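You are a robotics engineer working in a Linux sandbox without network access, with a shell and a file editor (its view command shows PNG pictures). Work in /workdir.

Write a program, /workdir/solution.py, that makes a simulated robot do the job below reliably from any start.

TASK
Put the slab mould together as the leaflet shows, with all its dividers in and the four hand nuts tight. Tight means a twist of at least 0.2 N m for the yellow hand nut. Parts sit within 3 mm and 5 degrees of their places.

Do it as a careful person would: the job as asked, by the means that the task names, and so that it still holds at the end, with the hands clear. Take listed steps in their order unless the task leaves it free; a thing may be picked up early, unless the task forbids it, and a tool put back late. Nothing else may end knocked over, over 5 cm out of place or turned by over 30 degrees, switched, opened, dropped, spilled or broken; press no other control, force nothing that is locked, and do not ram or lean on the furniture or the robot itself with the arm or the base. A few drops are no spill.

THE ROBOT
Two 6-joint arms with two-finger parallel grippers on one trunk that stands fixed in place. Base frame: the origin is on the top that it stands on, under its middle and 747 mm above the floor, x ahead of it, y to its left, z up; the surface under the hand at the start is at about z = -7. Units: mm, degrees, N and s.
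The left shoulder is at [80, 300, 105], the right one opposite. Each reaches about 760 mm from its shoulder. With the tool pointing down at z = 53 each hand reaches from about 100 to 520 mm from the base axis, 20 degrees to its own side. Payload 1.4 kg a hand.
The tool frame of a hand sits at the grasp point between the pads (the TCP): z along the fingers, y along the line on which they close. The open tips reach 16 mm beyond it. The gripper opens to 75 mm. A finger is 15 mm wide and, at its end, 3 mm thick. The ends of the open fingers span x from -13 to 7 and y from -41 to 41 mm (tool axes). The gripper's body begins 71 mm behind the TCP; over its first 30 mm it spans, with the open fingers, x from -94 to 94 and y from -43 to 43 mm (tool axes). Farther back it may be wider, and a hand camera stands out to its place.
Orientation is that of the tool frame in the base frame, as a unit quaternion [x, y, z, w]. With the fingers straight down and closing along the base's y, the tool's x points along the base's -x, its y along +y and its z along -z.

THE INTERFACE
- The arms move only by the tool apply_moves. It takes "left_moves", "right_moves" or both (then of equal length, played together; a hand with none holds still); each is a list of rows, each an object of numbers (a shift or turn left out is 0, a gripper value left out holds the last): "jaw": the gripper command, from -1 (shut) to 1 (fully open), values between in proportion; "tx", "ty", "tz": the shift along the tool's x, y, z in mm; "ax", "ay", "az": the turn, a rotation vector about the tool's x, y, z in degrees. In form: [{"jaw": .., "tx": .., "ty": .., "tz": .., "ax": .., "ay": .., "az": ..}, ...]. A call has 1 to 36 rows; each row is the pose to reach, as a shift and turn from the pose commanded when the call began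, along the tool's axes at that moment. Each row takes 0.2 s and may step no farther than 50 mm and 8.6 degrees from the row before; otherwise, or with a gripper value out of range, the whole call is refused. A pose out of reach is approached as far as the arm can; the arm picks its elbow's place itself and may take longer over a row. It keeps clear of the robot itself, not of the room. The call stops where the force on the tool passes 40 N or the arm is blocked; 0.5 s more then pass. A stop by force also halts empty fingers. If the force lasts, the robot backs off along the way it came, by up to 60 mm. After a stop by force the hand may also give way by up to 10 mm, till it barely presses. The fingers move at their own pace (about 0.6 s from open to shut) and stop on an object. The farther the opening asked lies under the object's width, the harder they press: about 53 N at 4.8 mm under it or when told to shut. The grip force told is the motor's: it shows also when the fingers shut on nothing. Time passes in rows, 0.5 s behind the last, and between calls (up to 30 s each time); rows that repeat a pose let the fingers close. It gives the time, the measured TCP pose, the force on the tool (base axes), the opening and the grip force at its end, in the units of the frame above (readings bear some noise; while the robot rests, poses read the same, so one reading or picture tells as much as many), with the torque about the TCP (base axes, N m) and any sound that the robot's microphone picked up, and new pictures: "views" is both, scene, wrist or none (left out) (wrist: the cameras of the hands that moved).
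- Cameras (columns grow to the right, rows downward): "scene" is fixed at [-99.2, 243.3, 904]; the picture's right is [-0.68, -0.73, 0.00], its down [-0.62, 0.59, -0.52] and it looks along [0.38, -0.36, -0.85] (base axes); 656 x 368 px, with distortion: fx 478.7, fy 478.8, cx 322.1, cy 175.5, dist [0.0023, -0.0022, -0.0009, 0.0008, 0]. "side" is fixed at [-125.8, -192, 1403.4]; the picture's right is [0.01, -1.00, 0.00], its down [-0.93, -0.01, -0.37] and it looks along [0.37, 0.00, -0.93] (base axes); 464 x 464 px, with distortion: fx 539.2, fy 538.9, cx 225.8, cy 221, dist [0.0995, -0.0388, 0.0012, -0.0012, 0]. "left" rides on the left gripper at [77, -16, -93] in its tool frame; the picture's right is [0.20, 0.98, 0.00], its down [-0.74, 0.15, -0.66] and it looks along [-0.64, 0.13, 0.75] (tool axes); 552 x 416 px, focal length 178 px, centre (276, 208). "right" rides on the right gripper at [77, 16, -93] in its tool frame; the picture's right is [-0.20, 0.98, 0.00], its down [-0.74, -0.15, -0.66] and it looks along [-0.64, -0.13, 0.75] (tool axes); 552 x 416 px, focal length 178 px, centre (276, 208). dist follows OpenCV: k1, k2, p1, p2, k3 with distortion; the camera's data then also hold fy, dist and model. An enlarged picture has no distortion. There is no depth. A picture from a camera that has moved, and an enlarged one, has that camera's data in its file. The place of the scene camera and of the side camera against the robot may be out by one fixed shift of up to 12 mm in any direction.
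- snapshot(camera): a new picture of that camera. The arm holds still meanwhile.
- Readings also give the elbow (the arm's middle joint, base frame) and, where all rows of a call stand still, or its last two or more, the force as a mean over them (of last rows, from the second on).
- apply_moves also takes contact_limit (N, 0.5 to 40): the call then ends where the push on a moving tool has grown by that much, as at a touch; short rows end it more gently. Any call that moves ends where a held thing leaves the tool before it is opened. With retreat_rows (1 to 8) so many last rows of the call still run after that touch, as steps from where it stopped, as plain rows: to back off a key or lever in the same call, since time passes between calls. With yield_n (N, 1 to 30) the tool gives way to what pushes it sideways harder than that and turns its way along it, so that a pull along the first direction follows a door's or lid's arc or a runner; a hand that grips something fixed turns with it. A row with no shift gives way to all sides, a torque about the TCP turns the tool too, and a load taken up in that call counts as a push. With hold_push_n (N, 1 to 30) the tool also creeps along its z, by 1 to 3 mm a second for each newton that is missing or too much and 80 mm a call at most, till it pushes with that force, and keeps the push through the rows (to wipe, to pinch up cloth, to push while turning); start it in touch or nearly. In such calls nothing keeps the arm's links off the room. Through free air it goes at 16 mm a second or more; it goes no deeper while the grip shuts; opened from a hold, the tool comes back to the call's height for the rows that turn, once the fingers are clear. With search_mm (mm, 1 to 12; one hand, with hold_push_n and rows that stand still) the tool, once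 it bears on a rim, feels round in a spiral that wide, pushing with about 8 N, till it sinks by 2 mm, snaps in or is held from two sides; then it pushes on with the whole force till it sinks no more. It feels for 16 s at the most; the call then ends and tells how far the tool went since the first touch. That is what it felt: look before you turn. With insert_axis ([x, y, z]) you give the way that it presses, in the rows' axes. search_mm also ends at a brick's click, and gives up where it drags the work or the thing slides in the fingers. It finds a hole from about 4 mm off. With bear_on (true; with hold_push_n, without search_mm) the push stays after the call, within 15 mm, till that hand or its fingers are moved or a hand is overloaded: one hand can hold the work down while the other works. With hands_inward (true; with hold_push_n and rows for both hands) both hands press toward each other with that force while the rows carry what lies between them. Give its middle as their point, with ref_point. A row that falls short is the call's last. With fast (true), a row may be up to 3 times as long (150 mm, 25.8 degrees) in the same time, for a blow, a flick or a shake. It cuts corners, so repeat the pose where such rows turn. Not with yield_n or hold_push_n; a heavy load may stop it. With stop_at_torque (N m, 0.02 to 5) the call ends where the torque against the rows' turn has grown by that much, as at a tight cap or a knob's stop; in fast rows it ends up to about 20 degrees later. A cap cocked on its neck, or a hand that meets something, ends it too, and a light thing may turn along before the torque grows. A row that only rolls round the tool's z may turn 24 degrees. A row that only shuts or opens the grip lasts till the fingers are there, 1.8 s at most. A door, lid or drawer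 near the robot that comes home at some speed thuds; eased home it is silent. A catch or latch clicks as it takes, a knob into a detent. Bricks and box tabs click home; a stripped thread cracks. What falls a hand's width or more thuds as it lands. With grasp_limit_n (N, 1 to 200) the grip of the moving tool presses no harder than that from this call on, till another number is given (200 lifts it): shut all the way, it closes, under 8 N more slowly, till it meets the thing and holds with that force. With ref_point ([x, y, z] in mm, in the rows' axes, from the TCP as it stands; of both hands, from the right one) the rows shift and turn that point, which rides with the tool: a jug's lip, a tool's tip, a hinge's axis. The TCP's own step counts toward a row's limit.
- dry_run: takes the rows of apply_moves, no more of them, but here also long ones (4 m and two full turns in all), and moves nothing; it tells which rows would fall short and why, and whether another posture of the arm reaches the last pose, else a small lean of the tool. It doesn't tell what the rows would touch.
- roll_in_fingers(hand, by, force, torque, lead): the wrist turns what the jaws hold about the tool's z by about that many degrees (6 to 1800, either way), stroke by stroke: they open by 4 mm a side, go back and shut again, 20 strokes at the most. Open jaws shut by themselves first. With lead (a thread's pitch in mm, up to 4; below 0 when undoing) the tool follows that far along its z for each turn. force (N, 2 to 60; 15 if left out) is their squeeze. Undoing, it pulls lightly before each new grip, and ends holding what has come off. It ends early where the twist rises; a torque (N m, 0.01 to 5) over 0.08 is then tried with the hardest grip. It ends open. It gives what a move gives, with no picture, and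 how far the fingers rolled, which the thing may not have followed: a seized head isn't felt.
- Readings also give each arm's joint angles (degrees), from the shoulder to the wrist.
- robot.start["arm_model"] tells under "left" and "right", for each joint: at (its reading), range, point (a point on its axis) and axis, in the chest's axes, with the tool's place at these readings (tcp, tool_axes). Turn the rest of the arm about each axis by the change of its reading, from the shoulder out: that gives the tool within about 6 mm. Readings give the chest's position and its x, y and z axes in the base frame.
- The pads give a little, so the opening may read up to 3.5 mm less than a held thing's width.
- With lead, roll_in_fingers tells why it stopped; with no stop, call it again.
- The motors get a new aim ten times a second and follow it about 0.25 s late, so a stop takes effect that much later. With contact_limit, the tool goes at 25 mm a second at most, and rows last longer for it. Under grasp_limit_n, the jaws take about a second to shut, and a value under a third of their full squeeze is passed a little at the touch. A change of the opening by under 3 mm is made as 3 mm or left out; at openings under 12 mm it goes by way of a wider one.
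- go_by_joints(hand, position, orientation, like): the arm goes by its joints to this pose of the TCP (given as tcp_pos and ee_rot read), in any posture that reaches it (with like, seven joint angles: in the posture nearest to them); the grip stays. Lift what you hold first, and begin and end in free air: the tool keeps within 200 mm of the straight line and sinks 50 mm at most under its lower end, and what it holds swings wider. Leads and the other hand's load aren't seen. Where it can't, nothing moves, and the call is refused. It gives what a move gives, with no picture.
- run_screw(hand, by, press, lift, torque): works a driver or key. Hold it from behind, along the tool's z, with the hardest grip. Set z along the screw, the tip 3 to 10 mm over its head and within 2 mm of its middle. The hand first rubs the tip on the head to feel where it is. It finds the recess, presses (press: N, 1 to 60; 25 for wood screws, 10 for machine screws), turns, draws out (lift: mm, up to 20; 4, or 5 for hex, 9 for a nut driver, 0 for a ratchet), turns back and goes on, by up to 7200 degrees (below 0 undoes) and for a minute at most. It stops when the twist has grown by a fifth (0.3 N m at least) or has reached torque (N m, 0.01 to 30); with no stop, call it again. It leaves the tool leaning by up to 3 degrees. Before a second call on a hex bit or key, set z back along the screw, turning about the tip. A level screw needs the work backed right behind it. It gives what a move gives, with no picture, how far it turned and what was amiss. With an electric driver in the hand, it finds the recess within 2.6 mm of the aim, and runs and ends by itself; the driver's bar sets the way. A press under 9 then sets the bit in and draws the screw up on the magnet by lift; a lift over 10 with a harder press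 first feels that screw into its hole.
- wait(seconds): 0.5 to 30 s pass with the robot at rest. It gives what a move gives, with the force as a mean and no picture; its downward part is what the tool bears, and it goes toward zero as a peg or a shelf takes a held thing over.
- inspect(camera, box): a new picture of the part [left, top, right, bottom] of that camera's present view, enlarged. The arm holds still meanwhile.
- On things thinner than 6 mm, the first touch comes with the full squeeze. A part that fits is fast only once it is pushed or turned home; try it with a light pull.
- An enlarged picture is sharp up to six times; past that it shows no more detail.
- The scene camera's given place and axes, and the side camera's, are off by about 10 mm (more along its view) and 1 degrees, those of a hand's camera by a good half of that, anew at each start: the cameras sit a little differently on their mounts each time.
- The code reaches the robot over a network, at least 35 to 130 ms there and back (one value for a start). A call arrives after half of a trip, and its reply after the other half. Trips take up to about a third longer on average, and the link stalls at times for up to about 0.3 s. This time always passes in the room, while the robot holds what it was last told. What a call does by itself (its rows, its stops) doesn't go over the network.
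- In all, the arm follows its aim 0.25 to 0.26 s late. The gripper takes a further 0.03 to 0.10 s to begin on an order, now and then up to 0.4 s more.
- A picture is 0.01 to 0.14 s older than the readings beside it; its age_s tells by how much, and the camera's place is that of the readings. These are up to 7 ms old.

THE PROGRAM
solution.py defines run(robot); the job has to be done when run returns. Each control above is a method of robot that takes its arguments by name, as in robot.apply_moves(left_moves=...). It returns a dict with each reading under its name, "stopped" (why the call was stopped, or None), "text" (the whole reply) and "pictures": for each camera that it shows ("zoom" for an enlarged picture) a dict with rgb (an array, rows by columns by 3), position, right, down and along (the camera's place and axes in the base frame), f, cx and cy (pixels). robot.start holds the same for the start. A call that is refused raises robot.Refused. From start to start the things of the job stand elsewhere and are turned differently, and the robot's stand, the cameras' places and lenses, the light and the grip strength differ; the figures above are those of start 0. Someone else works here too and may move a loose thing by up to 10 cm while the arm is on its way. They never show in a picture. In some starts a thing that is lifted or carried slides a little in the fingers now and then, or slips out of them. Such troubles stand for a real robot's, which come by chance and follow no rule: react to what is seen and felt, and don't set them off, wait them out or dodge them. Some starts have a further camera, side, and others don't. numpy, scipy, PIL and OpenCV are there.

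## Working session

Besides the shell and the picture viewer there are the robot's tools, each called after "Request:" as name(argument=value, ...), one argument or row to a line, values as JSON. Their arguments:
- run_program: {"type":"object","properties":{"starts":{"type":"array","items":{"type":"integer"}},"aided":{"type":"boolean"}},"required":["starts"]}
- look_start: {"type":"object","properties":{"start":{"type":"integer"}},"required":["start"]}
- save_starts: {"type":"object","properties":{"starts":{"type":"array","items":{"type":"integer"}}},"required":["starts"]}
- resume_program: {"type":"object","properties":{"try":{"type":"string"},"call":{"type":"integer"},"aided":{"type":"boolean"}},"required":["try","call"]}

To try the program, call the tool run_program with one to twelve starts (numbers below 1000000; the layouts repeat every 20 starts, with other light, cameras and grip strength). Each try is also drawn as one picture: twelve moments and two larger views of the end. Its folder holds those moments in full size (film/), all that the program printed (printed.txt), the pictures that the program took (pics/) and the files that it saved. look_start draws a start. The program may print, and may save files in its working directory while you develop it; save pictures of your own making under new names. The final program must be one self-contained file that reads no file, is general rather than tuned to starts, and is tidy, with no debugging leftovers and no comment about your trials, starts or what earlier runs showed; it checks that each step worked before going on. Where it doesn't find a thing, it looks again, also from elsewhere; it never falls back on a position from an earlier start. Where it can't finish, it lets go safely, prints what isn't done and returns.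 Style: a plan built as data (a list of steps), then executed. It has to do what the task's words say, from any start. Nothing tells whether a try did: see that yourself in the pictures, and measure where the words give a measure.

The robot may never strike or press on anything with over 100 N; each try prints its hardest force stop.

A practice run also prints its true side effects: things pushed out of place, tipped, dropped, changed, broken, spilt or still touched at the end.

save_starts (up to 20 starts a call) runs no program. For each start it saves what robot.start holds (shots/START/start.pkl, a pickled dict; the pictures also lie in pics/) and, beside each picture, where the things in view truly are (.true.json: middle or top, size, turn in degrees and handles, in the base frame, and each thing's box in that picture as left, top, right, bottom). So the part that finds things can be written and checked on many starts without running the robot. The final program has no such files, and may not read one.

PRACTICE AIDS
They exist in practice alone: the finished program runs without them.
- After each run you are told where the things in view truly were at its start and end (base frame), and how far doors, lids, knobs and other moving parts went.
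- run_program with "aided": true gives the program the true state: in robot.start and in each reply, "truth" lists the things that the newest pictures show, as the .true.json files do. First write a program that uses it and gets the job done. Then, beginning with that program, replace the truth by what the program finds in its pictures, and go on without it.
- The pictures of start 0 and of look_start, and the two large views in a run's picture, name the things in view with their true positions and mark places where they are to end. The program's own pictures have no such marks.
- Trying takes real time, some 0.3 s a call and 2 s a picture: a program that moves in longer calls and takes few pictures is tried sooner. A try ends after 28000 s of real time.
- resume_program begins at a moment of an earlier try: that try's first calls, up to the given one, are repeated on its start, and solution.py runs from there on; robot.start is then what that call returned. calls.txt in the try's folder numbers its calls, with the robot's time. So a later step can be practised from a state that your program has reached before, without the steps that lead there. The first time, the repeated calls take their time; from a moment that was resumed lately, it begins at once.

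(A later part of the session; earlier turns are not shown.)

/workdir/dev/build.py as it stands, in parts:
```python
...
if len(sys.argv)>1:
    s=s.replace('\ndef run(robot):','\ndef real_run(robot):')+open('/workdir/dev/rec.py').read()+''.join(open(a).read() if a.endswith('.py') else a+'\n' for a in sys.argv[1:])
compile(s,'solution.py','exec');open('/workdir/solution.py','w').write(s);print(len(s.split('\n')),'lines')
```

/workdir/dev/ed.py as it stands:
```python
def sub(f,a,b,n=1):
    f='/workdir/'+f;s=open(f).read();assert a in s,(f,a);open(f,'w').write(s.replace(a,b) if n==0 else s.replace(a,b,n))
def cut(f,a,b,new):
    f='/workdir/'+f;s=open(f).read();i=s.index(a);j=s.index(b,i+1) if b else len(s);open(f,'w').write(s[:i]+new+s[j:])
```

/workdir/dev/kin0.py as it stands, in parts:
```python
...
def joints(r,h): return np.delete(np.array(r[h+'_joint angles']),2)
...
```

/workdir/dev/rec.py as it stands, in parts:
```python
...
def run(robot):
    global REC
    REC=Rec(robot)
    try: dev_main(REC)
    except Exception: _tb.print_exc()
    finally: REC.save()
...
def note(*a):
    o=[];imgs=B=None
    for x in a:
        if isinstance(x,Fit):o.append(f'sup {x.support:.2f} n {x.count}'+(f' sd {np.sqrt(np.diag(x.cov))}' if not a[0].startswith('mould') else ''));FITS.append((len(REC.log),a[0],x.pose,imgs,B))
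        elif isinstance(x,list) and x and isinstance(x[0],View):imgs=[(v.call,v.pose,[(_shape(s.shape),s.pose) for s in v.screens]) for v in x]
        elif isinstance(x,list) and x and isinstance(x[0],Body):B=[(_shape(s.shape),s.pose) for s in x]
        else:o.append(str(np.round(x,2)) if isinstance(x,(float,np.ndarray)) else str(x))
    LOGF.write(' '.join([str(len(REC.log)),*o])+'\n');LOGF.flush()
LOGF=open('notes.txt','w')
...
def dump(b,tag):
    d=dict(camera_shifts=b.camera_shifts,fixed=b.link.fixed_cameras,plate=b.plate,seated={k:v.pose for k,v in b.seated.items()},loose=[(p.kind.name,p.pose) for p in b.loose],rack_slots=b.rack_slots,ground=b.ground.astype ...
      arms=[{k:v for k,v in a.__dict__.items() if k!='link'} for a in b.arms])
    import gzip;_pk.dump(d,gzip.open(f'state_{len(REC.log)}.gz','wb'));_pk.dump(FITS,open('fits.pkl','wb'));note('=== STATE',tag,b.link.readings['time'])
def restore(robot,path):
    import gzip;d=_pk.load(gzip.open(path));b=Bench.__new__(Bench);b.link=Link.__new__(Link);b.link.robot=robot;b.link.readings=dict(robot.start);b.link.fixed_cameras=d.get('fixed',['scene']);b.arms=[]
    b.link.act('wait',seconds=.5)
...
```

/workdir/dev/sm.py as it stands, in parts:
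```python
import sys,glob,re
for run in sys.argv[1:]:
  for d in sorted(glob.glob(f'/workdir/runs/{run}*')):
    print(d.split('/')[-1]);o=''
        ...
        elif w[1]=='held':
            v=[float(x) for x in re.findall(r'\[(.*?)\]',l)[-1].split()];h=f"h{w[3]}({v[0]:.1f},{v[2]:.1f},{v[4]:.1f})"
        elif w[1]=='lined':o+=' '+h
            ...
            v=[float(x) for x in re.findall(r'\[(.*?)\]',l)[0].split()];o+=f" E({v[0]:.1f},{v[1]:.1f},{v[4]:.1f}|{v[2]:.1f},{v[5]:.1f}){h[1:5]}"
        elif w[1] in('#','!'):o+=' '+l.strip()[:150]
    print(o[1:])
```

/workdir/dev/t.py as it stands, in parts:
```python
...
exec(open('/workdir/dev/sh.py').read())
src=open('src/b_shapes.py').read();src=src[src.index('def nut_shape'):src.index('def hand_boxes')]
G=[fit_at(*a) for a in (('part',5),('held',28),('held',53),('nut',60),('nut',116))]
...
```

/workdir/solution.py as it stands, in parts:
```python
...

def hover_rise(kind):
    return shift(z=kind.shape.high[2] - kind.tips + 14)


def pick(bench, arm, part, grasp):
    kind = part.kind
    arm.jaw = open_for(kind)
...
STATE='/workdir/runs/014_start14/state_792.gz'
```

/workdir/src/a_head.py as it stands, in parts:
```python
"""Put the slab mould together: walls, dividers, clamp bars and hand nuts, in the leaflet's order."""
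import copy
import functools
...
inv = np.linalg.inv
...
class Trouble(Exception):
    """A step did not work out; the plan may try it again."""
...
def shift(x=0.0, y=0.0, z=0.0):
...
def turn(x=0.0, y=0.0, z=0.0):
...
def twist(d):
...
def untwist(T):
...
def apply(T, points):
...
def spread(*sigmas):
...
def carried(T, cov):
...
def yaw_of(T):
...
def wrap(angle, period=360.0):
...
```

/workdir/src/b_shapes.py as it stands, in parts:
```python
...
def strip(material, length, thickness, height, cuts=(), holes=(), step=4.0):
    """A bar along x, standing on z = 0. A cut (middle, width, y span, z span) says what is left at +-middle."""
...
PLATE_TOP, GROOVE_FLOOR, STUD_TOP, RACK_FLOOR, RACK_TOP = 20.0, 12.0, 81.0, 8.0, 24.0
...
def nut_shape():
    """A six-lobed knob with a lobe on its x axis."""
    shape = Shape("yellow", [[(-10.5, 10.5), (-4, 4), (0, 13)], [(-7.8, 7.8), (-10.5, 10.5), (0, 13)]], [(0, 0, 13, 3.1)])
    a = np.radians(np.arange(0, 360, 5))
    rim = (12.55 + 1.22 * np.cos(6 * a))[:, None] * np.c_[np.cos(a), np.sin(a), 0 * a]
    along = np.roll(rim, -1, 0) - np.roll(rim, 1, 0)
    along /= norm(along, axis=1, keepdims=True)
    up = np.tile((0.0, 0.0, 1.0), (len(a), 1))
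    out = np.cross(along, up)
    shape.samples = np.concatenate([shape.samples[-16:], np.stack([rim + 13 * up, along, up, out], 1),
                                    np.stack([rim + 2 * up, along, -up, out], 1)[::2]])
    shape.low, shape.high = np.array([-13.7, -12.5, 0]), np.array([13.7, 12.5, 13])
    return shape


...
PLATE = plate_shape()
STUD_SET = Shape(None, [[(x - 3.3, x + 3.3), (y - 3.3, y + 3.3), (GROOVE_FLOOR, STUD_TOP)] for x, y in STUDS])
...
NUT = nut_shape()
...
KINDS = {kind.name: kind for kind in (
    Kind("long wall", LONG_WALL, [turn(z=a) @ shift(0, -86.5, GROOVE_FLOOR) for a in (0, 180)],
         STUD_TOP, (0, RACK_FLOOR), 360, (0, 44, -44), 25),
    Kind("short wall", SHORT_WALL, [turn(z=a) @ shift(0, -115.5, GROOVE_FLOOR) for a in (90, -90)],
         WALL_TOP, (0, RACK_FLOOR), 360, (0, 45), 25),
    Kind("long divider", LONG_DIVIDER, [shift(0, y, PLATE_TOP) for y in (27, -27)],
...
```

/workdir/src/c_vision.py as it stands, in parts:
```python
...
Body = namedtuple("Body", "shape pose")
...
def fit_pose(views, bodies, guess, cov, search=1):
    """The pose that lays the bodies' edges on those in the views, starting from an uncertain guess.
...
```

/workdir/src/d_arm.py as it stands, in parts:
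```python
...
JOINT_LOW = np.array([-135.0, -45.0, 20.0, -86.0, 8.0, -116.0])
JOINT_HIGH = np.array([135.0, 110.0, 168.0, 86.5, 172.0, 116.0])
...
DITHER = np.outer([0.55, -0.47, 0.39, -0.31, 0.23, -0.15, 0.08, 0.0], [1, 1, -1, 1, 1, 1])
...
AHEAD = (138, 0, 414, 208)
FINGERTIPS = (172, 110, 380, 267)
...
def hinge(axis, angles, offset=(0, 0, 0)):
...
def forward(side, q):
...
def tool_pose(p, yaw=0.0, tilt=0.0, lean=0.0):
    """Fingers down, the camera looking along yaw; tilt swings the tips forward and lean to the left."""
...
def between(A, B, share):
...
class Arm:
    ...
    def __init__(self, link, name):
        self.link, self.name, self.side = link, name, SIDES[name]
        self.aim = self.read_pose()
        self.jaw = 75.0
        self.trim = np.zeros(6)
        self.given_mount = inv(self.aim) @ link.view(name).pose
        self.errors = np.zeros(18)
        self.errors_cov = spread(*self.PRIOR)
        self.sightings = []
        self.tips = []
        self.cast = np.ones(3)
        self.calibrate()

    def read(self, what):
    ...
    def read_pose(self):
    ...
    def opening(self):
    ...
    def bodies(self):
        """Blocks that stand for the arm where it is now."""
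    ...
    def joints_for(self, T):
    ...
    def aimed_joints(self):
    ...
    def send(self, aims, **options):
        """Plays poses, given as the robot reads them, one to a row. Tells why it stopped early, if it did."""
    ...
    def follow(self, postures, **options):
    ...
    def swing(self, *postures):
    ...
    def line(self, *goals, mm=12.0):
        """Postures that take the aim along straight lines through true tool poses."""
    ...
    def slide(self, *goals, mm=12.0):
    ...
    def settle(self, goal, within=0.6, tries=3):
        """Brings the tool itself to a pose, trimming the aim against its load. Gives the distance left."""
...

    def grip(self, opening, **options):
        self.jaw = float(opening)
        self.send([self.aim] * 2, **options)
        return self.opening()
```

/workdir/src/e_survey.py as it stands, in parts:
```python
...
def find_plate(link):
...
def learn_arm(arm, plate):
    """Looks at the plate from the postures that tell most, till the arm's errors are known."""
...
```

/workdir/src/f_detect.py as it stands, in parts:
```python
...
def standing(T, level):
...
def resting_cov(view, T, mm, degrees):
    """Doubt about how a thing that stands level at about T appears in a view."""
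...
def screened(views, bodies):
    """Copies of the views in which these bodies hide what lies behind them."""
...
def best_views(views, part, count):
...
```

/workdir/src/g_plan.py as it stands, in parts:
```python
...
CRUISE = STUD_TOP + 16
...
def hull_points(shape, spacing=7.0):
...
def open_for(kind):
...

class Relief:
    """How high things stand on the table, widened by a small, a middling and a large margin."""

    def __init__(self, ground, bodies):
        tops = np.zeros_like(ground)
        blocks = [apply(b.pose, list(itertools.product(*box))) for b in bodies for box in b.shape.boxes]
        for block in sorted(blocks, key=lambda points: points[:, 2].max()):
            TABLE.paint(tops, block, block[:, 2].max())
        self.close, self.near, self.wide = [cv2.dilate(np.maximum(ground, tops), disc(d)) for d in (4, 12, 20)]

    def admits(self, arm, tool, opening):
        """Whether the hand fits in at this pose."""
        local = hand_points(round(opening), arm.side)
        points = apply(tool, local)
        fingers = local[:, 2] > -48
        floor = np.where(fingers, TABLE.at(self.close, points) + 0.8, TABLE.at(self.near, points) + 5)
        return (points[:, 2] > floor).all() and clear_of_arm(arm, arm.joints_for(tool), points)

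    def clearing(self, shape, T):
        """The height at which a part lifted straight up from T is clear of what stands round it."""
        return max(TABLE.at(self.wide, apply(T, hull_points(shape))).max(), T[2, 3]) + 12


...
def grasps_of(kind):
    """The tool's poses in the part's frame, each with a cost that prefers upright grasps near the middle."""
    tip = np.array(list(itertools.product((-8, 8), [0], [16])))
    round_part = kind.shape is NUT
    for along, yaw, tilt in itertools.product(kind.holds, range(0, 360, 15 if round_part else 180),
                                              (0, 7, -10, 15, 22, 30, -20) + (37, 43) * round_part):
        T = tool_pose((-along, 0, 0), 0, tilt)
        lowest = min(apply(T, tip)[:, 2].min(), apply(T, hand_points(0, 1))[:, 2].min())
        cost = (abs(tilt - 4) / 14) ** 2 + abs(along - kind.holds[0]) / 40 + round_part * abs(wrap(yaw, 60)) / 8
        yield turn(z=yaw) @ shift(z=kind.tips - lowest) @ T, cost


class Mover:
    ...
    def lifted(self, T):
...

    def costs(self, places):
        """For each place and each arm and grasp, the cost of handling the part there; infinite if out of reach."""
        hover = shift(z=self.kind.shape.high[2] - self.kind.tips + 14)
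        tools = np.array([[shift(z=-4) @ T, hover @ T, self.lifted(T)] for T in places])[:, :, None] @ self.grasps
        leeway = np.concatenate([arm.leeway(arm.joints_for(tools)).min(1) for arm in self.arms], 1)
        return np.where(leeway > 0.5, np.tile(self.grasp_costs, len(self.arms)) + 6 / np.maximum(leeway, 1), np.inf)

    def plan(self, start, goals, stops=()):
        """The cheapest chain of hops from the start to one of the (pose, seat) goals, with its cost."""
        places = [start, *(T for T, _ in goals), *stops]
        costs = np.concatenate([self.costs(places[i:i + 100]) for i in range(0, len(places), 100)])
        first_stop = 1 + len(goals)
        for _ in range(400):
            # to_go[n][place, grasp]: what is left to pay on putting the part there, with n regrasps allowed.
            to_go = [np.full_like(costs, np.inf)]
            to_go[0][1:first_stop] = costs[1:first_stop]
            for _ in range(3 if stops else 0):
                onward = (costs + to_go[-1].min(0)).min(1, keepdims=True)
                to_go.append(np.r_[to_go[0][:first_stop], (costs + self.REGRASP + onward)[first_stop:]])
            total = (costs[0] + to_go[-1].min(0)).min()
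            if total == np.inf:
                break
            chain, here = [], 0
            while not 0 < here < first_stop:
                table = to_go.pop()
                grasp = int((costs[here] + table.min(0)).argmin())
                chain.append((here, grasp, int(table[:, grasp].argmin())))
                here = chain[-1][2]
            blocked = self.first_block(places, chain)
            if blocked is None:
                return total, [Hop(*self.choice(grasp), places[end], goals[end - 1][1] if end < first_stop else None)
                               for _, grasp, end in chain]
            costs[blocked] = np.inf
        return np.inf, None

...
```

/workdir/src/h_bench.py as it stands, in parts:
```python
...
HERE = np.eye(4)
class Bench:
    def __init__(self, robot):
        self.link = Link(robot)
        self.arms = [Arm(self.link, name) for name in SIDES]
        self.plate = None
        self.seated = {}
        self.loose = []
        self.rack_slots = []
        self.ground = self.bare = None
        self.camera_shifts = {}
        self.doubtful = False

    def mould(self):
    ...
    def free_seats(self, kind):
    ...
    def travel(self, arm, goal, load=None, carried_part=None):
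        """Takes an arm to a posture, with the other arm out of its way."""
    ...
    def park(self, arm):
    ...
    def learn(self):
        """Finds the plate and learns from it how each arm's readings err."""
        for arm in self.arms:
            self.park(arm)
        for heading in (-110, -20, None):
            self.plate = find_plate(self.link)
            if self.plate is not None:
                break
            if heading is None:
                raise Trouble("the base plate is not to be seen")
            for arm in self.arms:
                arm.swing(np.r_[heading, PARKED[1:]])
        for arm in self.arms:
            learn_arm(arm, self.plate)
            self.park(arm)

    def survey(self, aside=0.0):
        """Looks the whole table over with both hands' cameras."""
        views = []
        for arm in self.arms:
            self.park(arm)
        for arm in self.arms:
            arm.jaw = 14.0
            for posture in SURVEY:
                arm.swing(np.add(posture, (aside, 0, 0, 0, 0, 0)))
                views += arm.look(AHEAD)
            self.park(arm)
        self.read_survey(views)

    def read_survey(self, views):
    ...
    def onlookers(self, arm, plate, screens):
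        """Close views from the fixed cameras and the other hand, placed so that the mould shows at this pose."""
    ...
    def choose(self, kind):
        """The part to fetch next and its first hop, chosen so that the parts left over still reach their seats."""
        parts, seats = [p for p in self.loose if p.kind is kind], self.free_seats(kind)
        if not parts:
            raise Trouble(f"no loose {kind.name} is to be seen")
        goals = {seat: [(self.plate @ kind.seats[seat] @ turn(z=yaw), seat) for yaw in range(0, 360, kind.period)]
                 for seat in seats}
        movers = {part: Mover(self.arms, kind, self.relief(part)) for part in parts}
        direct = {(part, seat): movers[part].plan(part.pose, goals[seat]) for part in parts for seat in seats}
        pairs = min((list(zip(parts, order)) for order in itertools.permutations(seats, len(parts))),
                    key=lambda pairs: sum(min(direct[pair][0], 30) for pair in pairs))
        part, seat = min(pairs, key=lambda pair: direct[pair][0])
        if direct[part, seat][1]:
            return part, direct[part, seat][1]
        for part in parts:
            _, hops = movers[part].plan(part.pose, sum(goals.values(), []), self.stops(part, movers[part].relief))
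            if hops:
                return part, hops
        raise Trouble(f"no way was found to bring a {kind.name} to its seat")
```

```bash
cd /workdir && python3 - <<'EOF'
exec(open('/workdir/dev/ed.py').read())
sub('src/b_shapes.py','rim + 2 * up','rim + 3 * up');sub('src/b_shapes.py','12.55 + 1.22','12.7 + 1.22');sub('src/b_shapes.py','13, 3.1','13, 3.2')
sub('src/g_plan.py','range(0, 360, 15 if round_part else 180)','range(0, 360, min(kind.period, 180))')
sub('src/g_plan.py',' + round_part * abs(wrap(yaw, 60)) / 8','')
cut('src/g_plan.py','    def costs(self, places):','        for _ in range(400):','''    def leeways(self, places):
        """For each row of places and each arm and grasp, the least leeway of the joints."""
        tools = np.array(places)[:, :, None] @ self.grasps
        return np.concatenate([arm.leeway(arm.joints_for(tools)).min(1) for arm in self.arms], 1)

    def costs(self, places):
        """For each place and each arm and grasp, the cost of handling the part there; infinite if out of reach."""
        leeway = self.leeways([[shift(z=-4) @ T, hover_rise(self.kind) @ T, self.lifted(T)] for T in places])
        return np.where(leeway > 0.5, np.tile(self.grasp_costs, len(self.arms)) + 6 / np.maximum(leeway, 1), np.inf)

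    def first_turn_costs(self, places):
        """A nut has to be given its first turn with the grasp that brings it."""
        enough, ample = [self.leeways([T @ hinge(2, np.linspace(0, -span, 5), (0, 0, 15)) for T in places]) > 3
                         for span in (120, 200)]
        return np.where(ample, 0, np.where(enough, 3, np.inf))

    def plan(self, start, goals, stops=()):
        """The cheapest chain of hops from the start to one of the (pose, seat) goals, with its cost."""
        places = [start, *(T for T, _ in goals), *stops]
        costs = np.concatenate([self.costs(places[i:i + 100]) for i in range(0, len(places), 100)])
        first_stop = 1 + len(goals)
        if self.kind.shape is NUT:
            costs[1:first_stop] += self.first_turn_costs(places[1:first_stop])
''')
sub('src/g_plan.py','''class Relief:''','''def hover_rise(kind):
    """From a grasp up to where the fingertips are well above the part."""
    return shift(z=kind.shape.high[2] - kind.tips + 14)


class Relief:''')
sub('src/h_bench.py','''        goals = {seat: [(self.plate @ kind.seats[seat] @ turn(z=yaw), seat) for yaw in range(0, 360, kind.period)]
                 for seat in seats}''','''        yaws = range(0, 360, 15 if kind.shape is NUT else kind.period)
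        goals = {seat: [(self.plate @ kind.seats[seat] @ turn(z=yaw), seat) for yaw in yaws] for seat in seats}''')
sub('src/h_bench.py','''        self.camera_shifts = {}
''','''        self.camera_shifts = {}
        self.hold = None
''')
sub('src/d_arm.py','''    def grip(self, opening, **options):
        self.jaw = float(opening)
        self.send([self.aim] * 2, **options)
        return self.opening()
''','''    def relax(self):
        """Takes the aim back to where the tool is, so that it presses on nothing."""
        here = self.tool()
        self.trim = np.zeros(6)
        self.slide(here)
        return here

    def grip(self, opening, force=200):
        self.jaw = float(opening)
        self.send([self.aim] * 2, grasp_limit_n=force)
        return self.opening()

    def twist_on(self, place):
        """The torque, in N m, with which a thing resists being turned clockwise about its z axis."""
        axis = self.read_pose() @ inv(self.tool()) @ place
        lever = (self.read("tcp_pos") - axis[:3, 3]) / 1000
        return float((self.read("moment") + np.cross(lever, self.read("wrist_force"))) @ axis[:3, 2])
''')
EOF
cat > src/i_handle.py <<'EOF'


# ---------------------------------------------------------------- picking up and putting in

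SEATED_WITHIN = 2.4


class Lost(Trouble):
    """Something is not where it was thought to be."""


def close_up(shape):
    return FINGERTIPS if shape is NUT else AHEAD


def sight(bench, arm, shape, guess, doubt):
    """Sees a part and the mould in the same pictures, so that the arm's errors drop out.

    Gives the mould's pose and the part's fit. The guess is a function of the mould's pose.
    """
    part = Body(shape, guess(bench.plate))
    views = arm.look(close_up(shape))
    hidden = screened(views, [part, Body(STUD_SET, bench.plate)])
    mould = fit_pose(hidden, bench.mould(), bench.plate, resting_cov(views[0], bench.plate, 1.5, 0.4))
    note("mould", hidden, bench.mould(), mould, untwist(inv(bench.plate) @ mould.pose))
    if mould.support < 0.45:
        raise Lost("the mould is not where it was")
    views = screened(views + bench.onlookers(arm, mould.pose, [part]),
                     [Body(b.shape, mould.pose @ b.pose) for b in bench.mould()])
    fit = fit_pose(views, [Body(shape, HERE)], guess(mould.pose), doubt, search=len(views))
    note("sight", views, [Body(shape, HERE)], fit, untwist(inv(guess(mould.pose)) @ fit.pose))
    return mould.pose, fit


def end_offsets(shape, T):
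    """Where a part's two lower ends are, counted from where they belong; T is its pose against its seat."""
    ends = np.outer((1, -1), (shape.high[0], 0, 0))
    return apply(T, ends) - ends


class Hold:
    """A part in a hand."""

    def __init__(self, bench, arm, part, grasp, in_tool):
        self.bench, self.arm, self.part, self.grasp = bench, arm, part, grasp
        self.in_tool = self.clamped(in_tool)
        self.plate = bench.plate

    def clamped(self, in_tool):
        """The nearest pose in which the part lies flat between the pads."""
        free = pose(tool_pose((0, 0, 0), yaw_of(self.grasp @ turn(z=90)) - 90)[:3, :3])
        off = untwist(inv(free) @ self.grasp @ in_tool @ free) * (1, 0, 1, 0, 1, 0)
        return inv(self.grasp) @ free @ twist(off) @ inv(free)

    def pose(self):
        return self.arm.tool() @ self.in_tool

    def tool_for(self, T, rise=0.0):
        return T @ shift(z=rise) @ inv(self.in_tool)

    def gripped(self):
        width = 2 * self.part.shape.high[1]
        return max(width - 4.5, 0.6) < self.arm.opening() < width + 3.5

    def check_grip(self):
        if not self.gripped():
            raise Lost(f"the {self.part.kind.name} is not between the fingers")

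    def sight(self):
        """Sees anew how the part sits in the fingers and where the mould is."""
        self.check_grip()
        tool, guess = self.arm.tool(), self.clamped(self.in_tool)
        doubt = carried(inv(guess) @ shift(z=7), spread(3, 0.5, 3, 0.3, 4, 0.3))
        self.plate, fit = sight(self.bench, self.arm, self.part.shape, lambda _: tool @ guess, doubt)
        note("held", fit.support, untwist(self.grasp @ inv(tool) @ fit.pose))
        if fit.support < 0.45:
            raise Trouble(f"the {self.part.kind.name} can't be made out in the fingers")
        self.in_tool = inv(tool) @ fit.pose

    def ends(self, seat):
        return end_offsets(self.part.shape, inv(self.plate @ seat) @ self.pose())


def see_part(bench, arm, part):
    """Where a standing part appears from the hand's present place; its distance follows from its level."""
    views = screened(arm.look(close_up(part.shape)), bench.bodies(part))
    fit = fit_pose(views, [Body(part.shape, HERE)], part.pose, resting_cov(views[0], part.pose, 3, 1.5))
    note("part", views, [Body(part.shape, HERE)], fit, untwist(inv(part.pose) @ fit.pose))
    if fit.support < 0.55:
        raise Lost(f"the {part.kind.name} is not where it was")
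    top = fit.pose @ shift(z=part.shape.high[2])
    ray = top[:3, 3] - views[0].pose[:3, 3]
    top[:3, 3] += 0.7 * (part.pose[2, 3] - fit.pose[2, 3]) * ray / ray[2]
    return standing(top, top[2, 3] - part.shape.high[2])


def pick(bench, arm, part, grasp):
    kind = part.kind
    arm.jaw = open_for(kind)
    bench.travel(arm, arm.joints_for(hover_rise(kind) @ part.pose @ grasp))
    seen = see_part(bench, arm, part)
    arm.slide(hover_rise(kind) @ seen @ grasp, shift(z=3) @ seen @ grasp)
    if arm.settle(seen @ grasp, 1.2, 2) > 5:
        raise Lost(f"something keeps the fingers from the {kind.name}")
    bench.hold = hold = Hold(bench, arm, part, grasp, inv(arm.tool()) @ seen)
    arm.grip(0)
    note("gripped", arm.opening(), untwist(grasp @ hold.in_tool))
    hold.check_grip()
    part.pose = standing(seen, part.pose[2, 3])
    lift(hold)
    return hold


def lift(hold):
    here = hold.pose()
    clear = hold.bench.relief(hold.part).clearing(hold.part.shape, standing(here, hold.part.pose[2, 3]))
    hold.arm.slide(shift(z=max(clear - here[2, 3], 0)) @ hold.arm.tool(), mm=10)
    hold.check_grip()


def carry(hold, goal):
    """Brings the held part over its goal, clear of what stands round it."""
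    bench, arm, part = hold.bench, hold.arm, hold.part
    rise = bench.relief(part).clearing(part.shape, goal) - goal[2, 3]
    posture = arm.joints_for(hold.tool_for(goal, rise))
    if arm.leeway(posture) < -3:
        raise Trouble(f"the {part.kind.name} sits in the fingers so that it can't reach its goal")
    bench.travel(arm, np.clip(posture, JOINT_LOW, JOINT_HIGH), apply(hold.in_tool, hull_points(part.shape)), part)
    hold.check_grip()


def release(hold):
    arm, kind = hold.arm, hold.part.kind
    here = arm.relax()
    arm.grip(open_for(kind) - 4)
    hold.bench.hold = None
    arm.slide(hover_rise(kind) @ here)


def shake(way, degrees):
    return way + np.outer((-1.0) ** np.arange(len(way)), DITHER[0]) * degrees / DITHER[0, 0]


def feel_in(hold, goal, top, bottom, sway):
    """Lowers the held part from one height over its goal to another, swaying so that its ends find their way in."""
    share = np.linspace(0, 1, 30)
    fade = sway * np.minimum(1, 5 * np.minimum(share + 0.1, 1 - share))
    x, y, yaw = fade * np.sin(2 * np.pi * np.outer((3, 7, 5), share))
    yaw *= np.degrees(0.7 / hold.part.shape.high[0])
    places = hinge(2, yaw, np.c_[x, y, top + (bottom - top) * share])
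    way = hold.arm.line(*hold.tool_for(goal @ places))
    hold.arm.follow([*shake(way, 0.3), way[-1]])


def enter(hold, seat, sway):
    """Lines the held part up over its seat and starts it in. Tells whether both its ends went in."""
    arm, mouth = hold.arm, hold.part.kind.entry - seat[2, 3]
    arm.settle(hold.tool_for(hold.plate @ seat, mouth + 5), 0.8, 2)
    hold.sight()
    note("lined up", hold.ends(seat).ravel())
    feel_in(hold, hold.plate @ seat, mouth + 2, mouth - 8, sway)
    hold.sight()
    note("at mouth", (hold.ends(seat) - (0, 0, mouth)).ravel(), arm.read("wrist_force"))
    return hold.ends(seat)[:, 2].max() < mouth - 3.5


def push_home(hold, seat):
    """Lowers the part, shaking it gently, till it goes no deeper. Tells whether it is seated."""
    arm = hold.arm
    before, height = np.inf, hold.ends(seat)[:, 2].mean()
    while height < before - 1.5:
        way = arm.line(hold.tool_for(hold.plate @ seat, max(height - 12, -5)), mm=1.2)
        arm.follow([*shake(np.r_[way, [way[-1]] * 3], 0.35), way[-1]])
        hold.check_grip()
        before, height = height, hold.ends(seat)[:, 2].mean()
        note("down", hold.ends(seat).ravel(), arm.read("wrist_force"))
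    hold.sight()
    note("end", hold.ends(seat).ravel())
    return np.abs(hold.ends(seat)).max() < SEATED_WITHIN + 1


def insert(hold, seat):
    hold.sight()
    for sway in (0.7, 0.7, 1.2, 0.4, 1.2, 0.7, 1.8):
        if enter(hold, seat, sway) and (push_home(hold, seat) or push_home(hold, seat)):
            return
    raise Trouble(f"the {hold.part.kind.name} does not go into its seat")


def set_down(hold, goal):
    arm = hold.arm
    rise = RACK_TOP - RACK_FLOOR + 2 if goal[2, 3] == RACK_FLOOR else 8
    arm.settle(hold.tool_for(goal, rise), 1.0, 2)
    feel_in(hold, goal, rise, -4, 0.1 * rise - 0.8)
    note("set down", untwist(inv(goal) @ hold.pose()))
    hold.part.pose = standing(hold.pose(), goal[2, 3])


def seen_against(bench, arm, shape, seat, doubt):
    """The pose, against its seat, of a part that has been let go there."""
    plate, fit = sight(bench, arm, shape, lambda mould: mould @ seat, doubt)
    if fit.support < 0.45:
        raise Lost("a part has not stayed where it was put")
    return inv(plate @ seat) @ fit.pose


def fetch(bench, kind):
    """Brings a part over a free seat, regrasping it on the way if need be. Gives the hold and the last hop."""
    for _ in range(6):
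        part, (hop, *_) = bench.choose(kind)
        note("hop", kind.name, hop.arm.name, untwist(hop.grasp @ turn(y=180)), hop.seat, hop.goal[:3, 3])
        hold = pick(bench, hop.arm, part, hop.grasp)
        carry(hold, hop.goal)
        if hop.seat is not None:
            return hold, hop
        set_down(hold, hop.goal)
        release(hold)
    raise Trouble(f"the {kind.name} gets no nearer to its seat")


def fit_part(bench, kind):
    """Puts one more wall, divider or bar into its seat."""
    hold, hop = fetch(bench, kind)
    seat = inv(bench.plate) @ hop.goal
    insert(hold, seat)
    release(hold)
    off = end_offsets(kind.shape, seen_against(bench, hop.arm, kind.shape, seat, spread(1, 1, 2, 1, 1, 0.5)))
    note("left", off.ravel())
    if np.abs(off).max() > SEATED_WITHIN:
        note("! NOT SEATED")
    bench.loose.remove(hold.part)
    bench.seated[kind.name, hop.seat] = Body(kind.shape, seat)
EOF
cat > src/j_nuts.py <<'EOF'


# ---------------------------------------------------------------- the hand nuts

HAND_NUT = KINDS["hand nut"]
THREAD_START = 6.8
RUNNING_GRIP, SNUG_TWIST, FINAL_TWIST = 15, 0.15, 0.45


def arc(first, last, step):
    return np.linspace(first, last, int(abs(last - first) / step) + 2)[1:]


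def start_nut(bench, kind):
    """Puts one more nut on its stud and gives it a first turn."""
    hold, hop = fetch(bench, kind)
    arm, seat = hop.arm, inv(bench.plate) @ hop.goal
    mouth = kind.entry - seat[2, 3]
    hold.sight()
    for sway in (0.3, 0.8, 1.2, 1.8):
        arm.settle(hold.tool_for(hold.plate @ seat, mouth + 4), 0.8, 2)
        hold.sight()
        note("lined up", hold.ends(seat).ravel())
        feel_in(hold, hold.plate @ seat, mouth + 2, THREAD_START - 3, sway)
        note("at mouth", (hold.ends(seat) - (0, 0, mouth)).ravel(), arm.read("wrist_force"))
        x, y, z = hold.ends(seat).mean(0)
        if np.hypot(x, y) < 2 and abs(z - THREAD_START) < 1.5:
            break
    else:
        raise Trouble("the hand nut does not go onto its stud")
    places = hold.plate @ seat @ hinge(2, arc(0, -230, 7))
    reach = arm.leeway(arm.joints_for(np.array([hold.tool_for(places, rise) for rise in (0, 35)]))).min(0)
    places = places[:max(1, np.argmin(np.r_[reach > 1, False]))]
    arm.follow(arm.joints_for(hold.tool_for(places, z - 3.5)) + arm.trim)
    note("! turned", len(places) * 7, z, (inv(places[-1]) @ hold.pose())[:3, 3], arm.twist_on(places[-1]))
    arm.slide(hold.tool_for(places[-1], z + 3))
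    note("! pulled", (inv(places[-1]) @ hold.pose())[2, 3], arm.read("wrist_force")[2])
    arm.slide(hold.tool_for(places[-1], z - 2))
    release(hold)
    off = seen_against(bench, arm, NUT, inv(hold.plate) @ places[-1] @ shift(z=THREAD_START), spread(1, 1, 1, 3, 3, 5))
    note("! nut left", untwist(off))
    bench.loose.remove(hold.part)
    bench.seated[kind.name, hop.seat] = Body(NUT, inv(hold.plate) @ places[-1] @ shift(z=THREAD_START))


class Spanner:
    """A hand that turns a nut on its stud, stroke by stroke. Turns are counted about the seat's z axis."""

    def __init__(self, bench, index):
        self.bench, self.seat = bench, HAND_NUT.seats[index]
        self.place = bench.plate @ self.seat
        self.nut = inv(self.seat) @ bench.seated.pop((HAND_NUT.name, index)).pose
        self.arm, self.grasp, self.first, self.last = self.best_stroke()

    def best_stroke(self):
        yaws = np.arange(0, 360, 5)
        places = np.array([self.place @ hinge(2, yaws, (0, 0, z)) for z in (0, 30)])
        options = []
        for arm, (grasp, cost) in itertools.product(self.bench.arms, grasps_of(HAND_NUT._replace(period=360))):
            leeway = arm.leeway(arm.joints_for(places @ grasp)).min(0)
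            for span in (180, 120, 60):
                least = ndimage.minimum_filter1d(leeway, span // 5 + 5, mode="wrap")
                middle = yaws[least.argmax()]
                if least.max() > 1:
                    options.append((cost + 6 / least.max() + 900 / span, arm, grasp, middle + span / 2, middle - span / 2))
        relief = self.bench.relief()
        for _, arm, grasp, first, last in sorted(options, key=lambda option: option[0]):
            if all(relief.admits(arm, self.place @ turn(z=yaw) @ grasp, open_for(HAND_NUT))
                   for yaw in arc(first + 20, last, 10)):
                return arm, grasp, first, last
        raise Trouble("no hand can turn a nut on this stud")

    def tool_at(self, yaw, rise=0.0):
        return self.place @ hinge(2, yaw, (0, 0, self.nut[2, 3] / 2 + rise)) @ self.grasp

    def turned(self):
        middle = (self.first + self.last) / 2
        return middle + wrap(yaw_of(inv(self.place) @ self.arm.tool() @ inv(self.grasp)) - middle)

    def look(self):
        plate, fit = sight(self.bench, self.arm, NUT, lambda mould: mould @ self.seat @ self.nut,
                           spread(0.4, 0.4, 2.5, 1, 1, 12))
        if fit.support < 0.5:
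            raise Lost("the hand nut is not on its stud")
        self.place = plate @ self.seat
        off = inv(self.place) @ fit.pose
        self.nut = shift(z=max(off[2, 3], 0)) @ turn(z=yaw_of(off))
        note("nut", fit.support, off[:3, 3], off[:2, 2] * 57)

    def turn_to(self, yaw, step, rise=0.0, rest=0, **options):
        yaws = np.r_[arc(self.turned(), yaw, step), [yaw] * rest]
        stop = self.arm.send(forward(self.arm.side, self.arm.joints_for(self.tool_at(yaws, rise))), **options)
        if stop and "torque" not in stop:
            raise Trouble(stop)
        return stop

    def take(self, force):
        """Swings the open hand back and shuts it between the nut's lobes."""
        self.turn_to(self.first + 10 - (self.first + 10 - yaw_of(self.nut)) % 60, 18, fast=True)
        if not 21 < self.arm.grip(0, force) < 29:
            raise Lost("the hand nut is not between the fingers")

    def let_go(self):
        self.nut = shift(z=self.nut[2, 3]) @ turn(z=self.turned())
        self.arm.relax()
        self.arm.grip(open_for(HAND_NUT))

    def run_down(self):
        """One light stroke. Tells whether the nut began to bear."""
        self.take(RUNNING_GRIP)
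        push = 2.5 * (self.nut[2, 3] > THREAD_START - 1.5)
        snug = self.turn_to(self.last, 7, -push, stop_at_torque=SNUG_TWIST)
        note("stroke", self.turned() - self.first, self.arm.twist_on(self.place), self.arm.opening())
        self.let_go()
        return bool(snug)

    def draw_up(self):
        """One slow stroke with the full grip, which ends once the nut is tight. Gives the last twist."""
        self.take(200)
        twists = [0.0]
        for yaw in arc(self.turned(), self.last, 4):
            self.arm.follow(self.arm.joints_for(self.tool_at([yaw] * 3)))
            twists.append(self.arm.twist_on(self.place))
            if min(twists[-2:]) > FINAL_TWIST or twists[-1] > 1.25 * FINAL_TWIST:
                break
        note("! draw", np.array(twists[1:]), self.turned() - yaw)
        self.let_go()
        return twists[-1]

    def tighten(self):
        arm = self.arm
        arm.jaw = open_for(HAND_NUT)
        self.bench.travel(arm, arm.joints_for(self.tool_at(self.first, 27)))
        self.look()
        arm.slide(self.tool_at(self.first, 27), self.tool_at(self.first))
        snug = self.nut[2, 3] < 1.5
        for stroke in range(1, 4500 // int(self.first - self.last)):
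            if snug:
                twist_now = self.draw_up()
                if twist_now > FINAL_TWIST:
                    break
                snug = twist_now > SNUG_TWIST
            else:
                snug = self.run_down()
            if snug or stroke % 4 == 0:
                self.look()
        else:
            raise Trouble("the hand nut does not get tight")
        arm.slide(self.tool_at(self.turned(), 27))
        self.look()
        note("! tight", self.nut[2, 3], stroke)
        if self.nut[2, 3] > SEATED_WITHIN:
            raise Trouble("the hand nut is stuck above the clamp bar")


def tighten_nut(bench, index):
    spanner = Spanner(bench, index)
    note("hop tighten nut", spanner.arm.name, untwist(spanner.grasp @ turn(y=180)), spanner.first - spanner.last)
    try:
        spanner.tighten()
    finally:
        bench.seated[HAND_NUT.name, index] = Body(NUT, spanner.seat @ spanner.nut)
EOF
cat > dev/m2.py <<'EOF'
def dev_main(robot):
    if 'STATE' in globals():b=restore(robot,STATE)
    else:b=Bench(robot);b.learn();b.survey();print(len(b.loose),'parts');dump(b,'surveyed')
    for k in KINDS.values():
        while b.free_seats(k):
            (start_nut if k is HAND_NUT else fit_part)(b,k);dump(b,k.name)
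    for i in (0,1,2,3,0,1,2,3):tighten_nut(b,i);dump(b,'tight')
    for a in b.arms:b.park(a)
EOF
python3 - <<'EOF'
exec(open('/workdir/dev/ed.py').read())
sub('dev/sm.py','h=f"h{w[3]}(','h=f"h{float(w[2]):.2f}(')
sub('dev/sm.py',"        elif w[1] in('#','!')","""        elif w[1]=='left':
            v=[float(x) for x in re.findall(r'\\[(.*?)\\]',l)[0].split()];o+=f" L({v[0]:.1f},{v[1]:.1f},{v[4]:.1f}|{v[2]:.1f},{v[5]:.1f}){sup}"
        elif w[1]=='sight':sup=w[3]
        elif 'torque grew' in l:pass
        elif w[1] in('#','!')""")
sub('dev/sm.py',"o+=' '+l.strip()[:150]","o+=' '+' '.join(w[2:])[:170]")
sub('dev/rec.py',"    except Exception: _tb.print_exc()","    except Exception: print(_tb.format_exc()[-330:]);LOGF.write('0 trace '+_tb.format_exc().replace('\\n',' | ')+'\\n');LOGF.flush()")
sub('dev/rec.py',"LOGF.write(' '.join([str(len(REC.log)),*o])+","LOGF.write(' '.join([str(len(REC.log)),*o]).replace('\\n','')+")
EOF
python3 dev/build.py dev/m2.py "STATE='/workdir/runs/014_start14/state_792.gz'"
```

```text
1978 lines
```

Request:
resume_program(
  try="014_start14",
  call=792,
)

```text
start 14: the program ran to its end; ended at 1018 s after 187 calls; force stops 0; side effects: sm nut0 is still touched; picture: runs/016_start14/film.png
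truly, at the start (base frame, mm): long mould wall middle [382.0, -276.0, 24.0], turned 15.0 degrees; short mould wall middle [361.0, -194.0, 24.0], turned 15.0 degrees; long mould wall middle [432.0, -219.0, 24.0], turned -165.0 degrees; short mould wall middle [350.0, -154.0, 24.0], turned 15.0 degrees; long divider middle [321.0, 445.0, 20.0], turned 7.0 degrees; long divider middle [325.0, 413.0, 20.0], turned 7.0 degrees; short divider middle [328.0, 381.0, 20.0], turned 7.0 degrees; short divider middle [332.0, 350.0, 20.0], turned 7.0 degrees; short divider middle [336.0, 318.0, 20.0], turned 7.0 degrees; short divider middle [339.0, 286.0, 20.0], turned 7.0 degrees; clamp bar middle [462.0, -438.0, -2.0], turned 179.0 degrees; clamp bar middle [462.0, -353.0, -2.0], turned -3.0 degrees; yellow hand nut middle [328.0, 531.0, -1.0], turned 177.0 degrees; yellow hand nut middle [164.0, 345.0, -1.0], turned -91.0 degrees; yellow hand nut middle [125.0, 492.0, -1.0], turned 13.0 degrees; yellow hand nut middle [502.0, 368.0, -1.0], turned -167.0 degrees
truly, at the end (base frame, mm): long mould wall middle [391.0, 75.0, 28.0], turned 95.0 degrees; short mould wall middle [314.0, -47.0, 28.0], turned 5.0 degrees; long mould wall middle [219.0, 61.0, 28.0], turned -85.0 degrees; short mould wall middle [295.0, 183.0, 28.0], turned -175.0 degrees; long divider middle [278.0, 66.0, 32.0], turned -85.0 degrees; long divider middle [332.0, 70.0, 32.0], turned -85.0 degrees; short divider middle [306.0, 46.0, 32.0], turned 4.0 degrees; short divider middle [300.0, 133.0, 32.0], turned 4.0 degrees; short divider middle [311.0, 2.0, 32.0], turned 5.0 degrees; short divider middle [303.0, 90.0, 32.0], turned 5.0 degrees; clamp bar middle [391.0, 75.0, 58.0], turned -85.0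 degrees; clamp bar middle [218.0, 61.0, 58.0], turned 95.0 degrees; yellow hand nut middle [402.0, -64.0, 77.0], turned 94.0 degrees; yellow hand nut middle [207.0, 199.0, 76.0], turned -151.0 degrees; yellow hand nut middle [380.0, 213.0, 76.0], turned 141.0 degrees; yellow hand nut middle [230.0, -78.0, 76.0], turned -33.0 degrees

  File "solution.py", line 1974, in dev_main
    (start_nut if k is HAND_NUT else fit_part)(b,k);dump(b,k.name)
    ~~~~~~~~~~~~~~~~~~~~~~~~~~~~~~~~~~~~~~~~~~^^^^^
  File "solution.py", line 1778, in start_nut
    raise Trouble("the hand nut does not go onto its stud")
<run_path>.Trouble: the hand nut does not go onto its stud

real s 426 cpu 10 calls 187
```

```bash
cd /workdir; python3 dev/sm.py 016
```

```text
016_start14
 1 hn l p0.96 h0.86(0.0,1.3,0.3) M(-3,-3) turned 210 6.37 [-0.58 -1.35 5.67] 0.09 pulled 5.72 -3.5 nut left [-0.04 -0.41 -0.98 -0.28 0.67 0.73]
 43 hn l p0.99 h0.95(-1.3,1.7,-0.5) M(-3,-3) turned 203 6.23 [-1.46 0.38 5.84] 0.1 pulled 5.54 -6.0 nut left [-0.71 -0.02 -1.22 -0.6 0.41 -0.36]
 85 hn l p0.94 h0.94(-0.3,0.4,-0.1) M(-2,-2) turned 98 6.8 [-0.53 0.91 7.05] 0.1 pulled 7.44 -4.4 nut left [ 0.34 -0.02 -0.21 0.71 0.59 1.47]
 127 hn l p0.97 h0.90(-0.3,-0.2,0.1) M(-4,-4) h0.91(-0.2,-0.3,0.6) M(-4,-4) h0.90(-0.4,-0.2,1.3) M(-4,-4) h0.81(-0.4,-0.3,1.6) M(-4,-4)
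```

```bash
cd /workdir && python3 - <<'EOF'
exec(open('/workdir/dev/ed.py').read())
sub('src/j_nuts.py','THREAD_START = 6.8','THREAD_START = 6.0')
sub('src/j_nuts.py','np.hypot(x, y) < 2 and abs(z - THREAD_START) < 1.5','np.hypot(x, y) < 2.5 and z < THREAD_START + 1.7')
sub('src/j_nuts.py','for rise in (0, 35)','for rise in (0, 26)')
sub('src/g_plan.py','(0, 0, 15)) for T in places]) > 3','(0, 0, 26)) for T in places]) > 2')
sub('src/i_handle.py','''    return mould.pose, fit
''','''    bench.plate = standing(between(bench.plate, mould.pose, 0.2), 0)
    return mould.pose, fit
''')
sub('src/h_bench.py','''        self.read_survey(views)
''','''        self.locate_mould(views)
        self.read_survey(views)

    def locate_mould(self, views):
        for look in (lambda: self.plate, lambda: find_plate(self.link)):
            guess = look()
            if guess is None:
                continue
            guess = guess @ turn(z=180 * (abs(wrap(yaw_of(guess) - yaw_of(self.plate))) > 90))
            near = best_views(views, Body(PLATE, guess), 4)
            fits = [fit_pose([view], self.mould(), guess, resting_cov(view, guess, 4, 1.5)) for view in near]
            best = max(fits, key=lambda fit: fit.count)
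            if best.support > 0.6:
                fit = fit_pose(near, self.mould(), standing(best.pose, 0), spread(2, 2, 1, 0.3, 0.3, 1), search=0)
                note("! mould at", best.support, fit.support, untwist(inv(self.plate) @ fit.pose))
                self.plate = standing(fit.pose, 0)
                return
        raise Trouble("the mould is not to be seen")
''')
sub('src/h_bench.py','        self.doubtful = False\n','',0)
sub('src/h_bench.py','''        for arm in self.arms:
            learn_arm(arm, self.plate)
            self.park(arm)''','''        for arm in self.arms:
            arm.forget()
            learn_arm(arm, self.plate)
            self.park(arm)''')
sub('src/d_arm.py','''        self.errors = np.zeros(18)
''','''        self.forget()

    def forget(self):
        self.errors = np.zeros(18)
''')
EOF
cat > src/k_run.py <<'EOF'


# ---------------------------------------------------------------- the plan

Step = namedtuple("Step", "words action arguments")
TRIES = 5


def hands_clear(bench):
    for arm in bench.arms:
        bench.park(arm)


PLAN = [
    Step("find the base plate and learn the arms' errors", Bench.learn, ()),
    Step("find the parts", Bench.survey, ()),
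    *(Step(f"put in {kind.name} {n + 1}", start_nut if kind is HAND_NUT else fit_part, (kind,))
      for kind in KINDS.values() for n in range(len(kind.seats))),
    *(Step(f"tighten hand nut {n + 1}", tighten_nut, (n,)) for n in (0, 3, 1, 2)),
    *(Step(f"check that hand nut {n + 1} is still tight", tighten_nut, (n,)) for n in (2, 3, 0, 1)),
    Step("take the hands away", hands_clear, ()),
]


def put_back(hold):
    """Returns a held part to where it was taken from; failing that, lowers it onto what lies beneath."""
    try:
        lift(hold)
        carry(hold, hold.part.pose)
        set_down(hold, hold.part.pose)
    except Trouble:
        if hold.gripped():
            drop = np.arange(5, hold.pose()[2, 3] + 10, 5)
            hold.arm.send([shift(z=-z) @ hold.arm.aim for z in drop], contact_limit=6)
    release(hold)


def let_go(bench):
    """Leaves both hands empty and out of the way."""
    if bench.hold and bench.hold.gripped():
        with contextlib.suppress(Trouble):
            put_back(bench.hold)
    bench.hold = None
    for arm in bench.arms:
        with contextlib.suppress(Trouble):
            arm.back_off(CRUISE + 30)
        with contextlib.suppress(Trouble):
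            bench.park(arm)


def carry_out(bench, step):
    """Does a step; after a trouble it lets go, looks the table over again and tries anew."""
    for attempt in range(TRIES):
        try:
            if attempt and bench.ground is not None:
                bench.survey(aside=7.0 * attempt - 17)
            step.action(bench, *step.arguments)
            dump(bench, step.words)
            return True
        except Trouble as trouble:
            print(f"{step.words}: {trouble}")
            note("! TROUBLE", bench.link.readings["time"], trouble)
            let_go(bench)
    return False


def run(robot):
    bench = Bench(robot)
    for done, step in enumerate(PLAN):
        if not carry_out(bench, step):
            print("Not done: " + "; ".join(left.words for left in PLAN[done:]) + ".")
            return
    print("The slab mould is together and its four hand nuts are tight.")
EOF
python3 - <<'EOF'
exec(open('/workdir/dev/ed.py').read())
sub('src/a_head.py','import copy','import contextlib\nimport copy')
sub('src/d_arm.py','''    def grip(self, opening''','''    def back_off(self, height):
        """Frees the fingers and raises the hand, drawing it in or tilting it where the arm can't go straight up."""
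        here = self.relax()
        if self.jaw < self.opening() - 2:
            self.grip(min(self.opening() + 10, 75))
        q = np.clip(self.aimed_joints(), JOINT_LOW, JOINT_HIGH)
        way = []
        for rise in np.arange(8, height - here[2, 3] + 8, 8):
            higher = self.joints_for(shift(z=rise) @ here)
            q = np.clip(q - (0, 1, 0, 0, 0, 0) if np.isnan(higher).any() else higher, JOINT_LOW, JOINT_HIGH)
            way.append(q)
        if way:
            self.swing(*way)

    def grip(self, opening''')
EOF
cat > dev/m2.py <<'EOF'
def dev_main(robot):
    if 'STATE' not in globals():return real_run(robot)
    b=restore(robot,STATE)
    for step in PLAN[2+len(b.seated):]:
        if not carry_out(b,step):break
EOF
python3 dev/build.py dev/m2.py
```

```text
2082 lines
```

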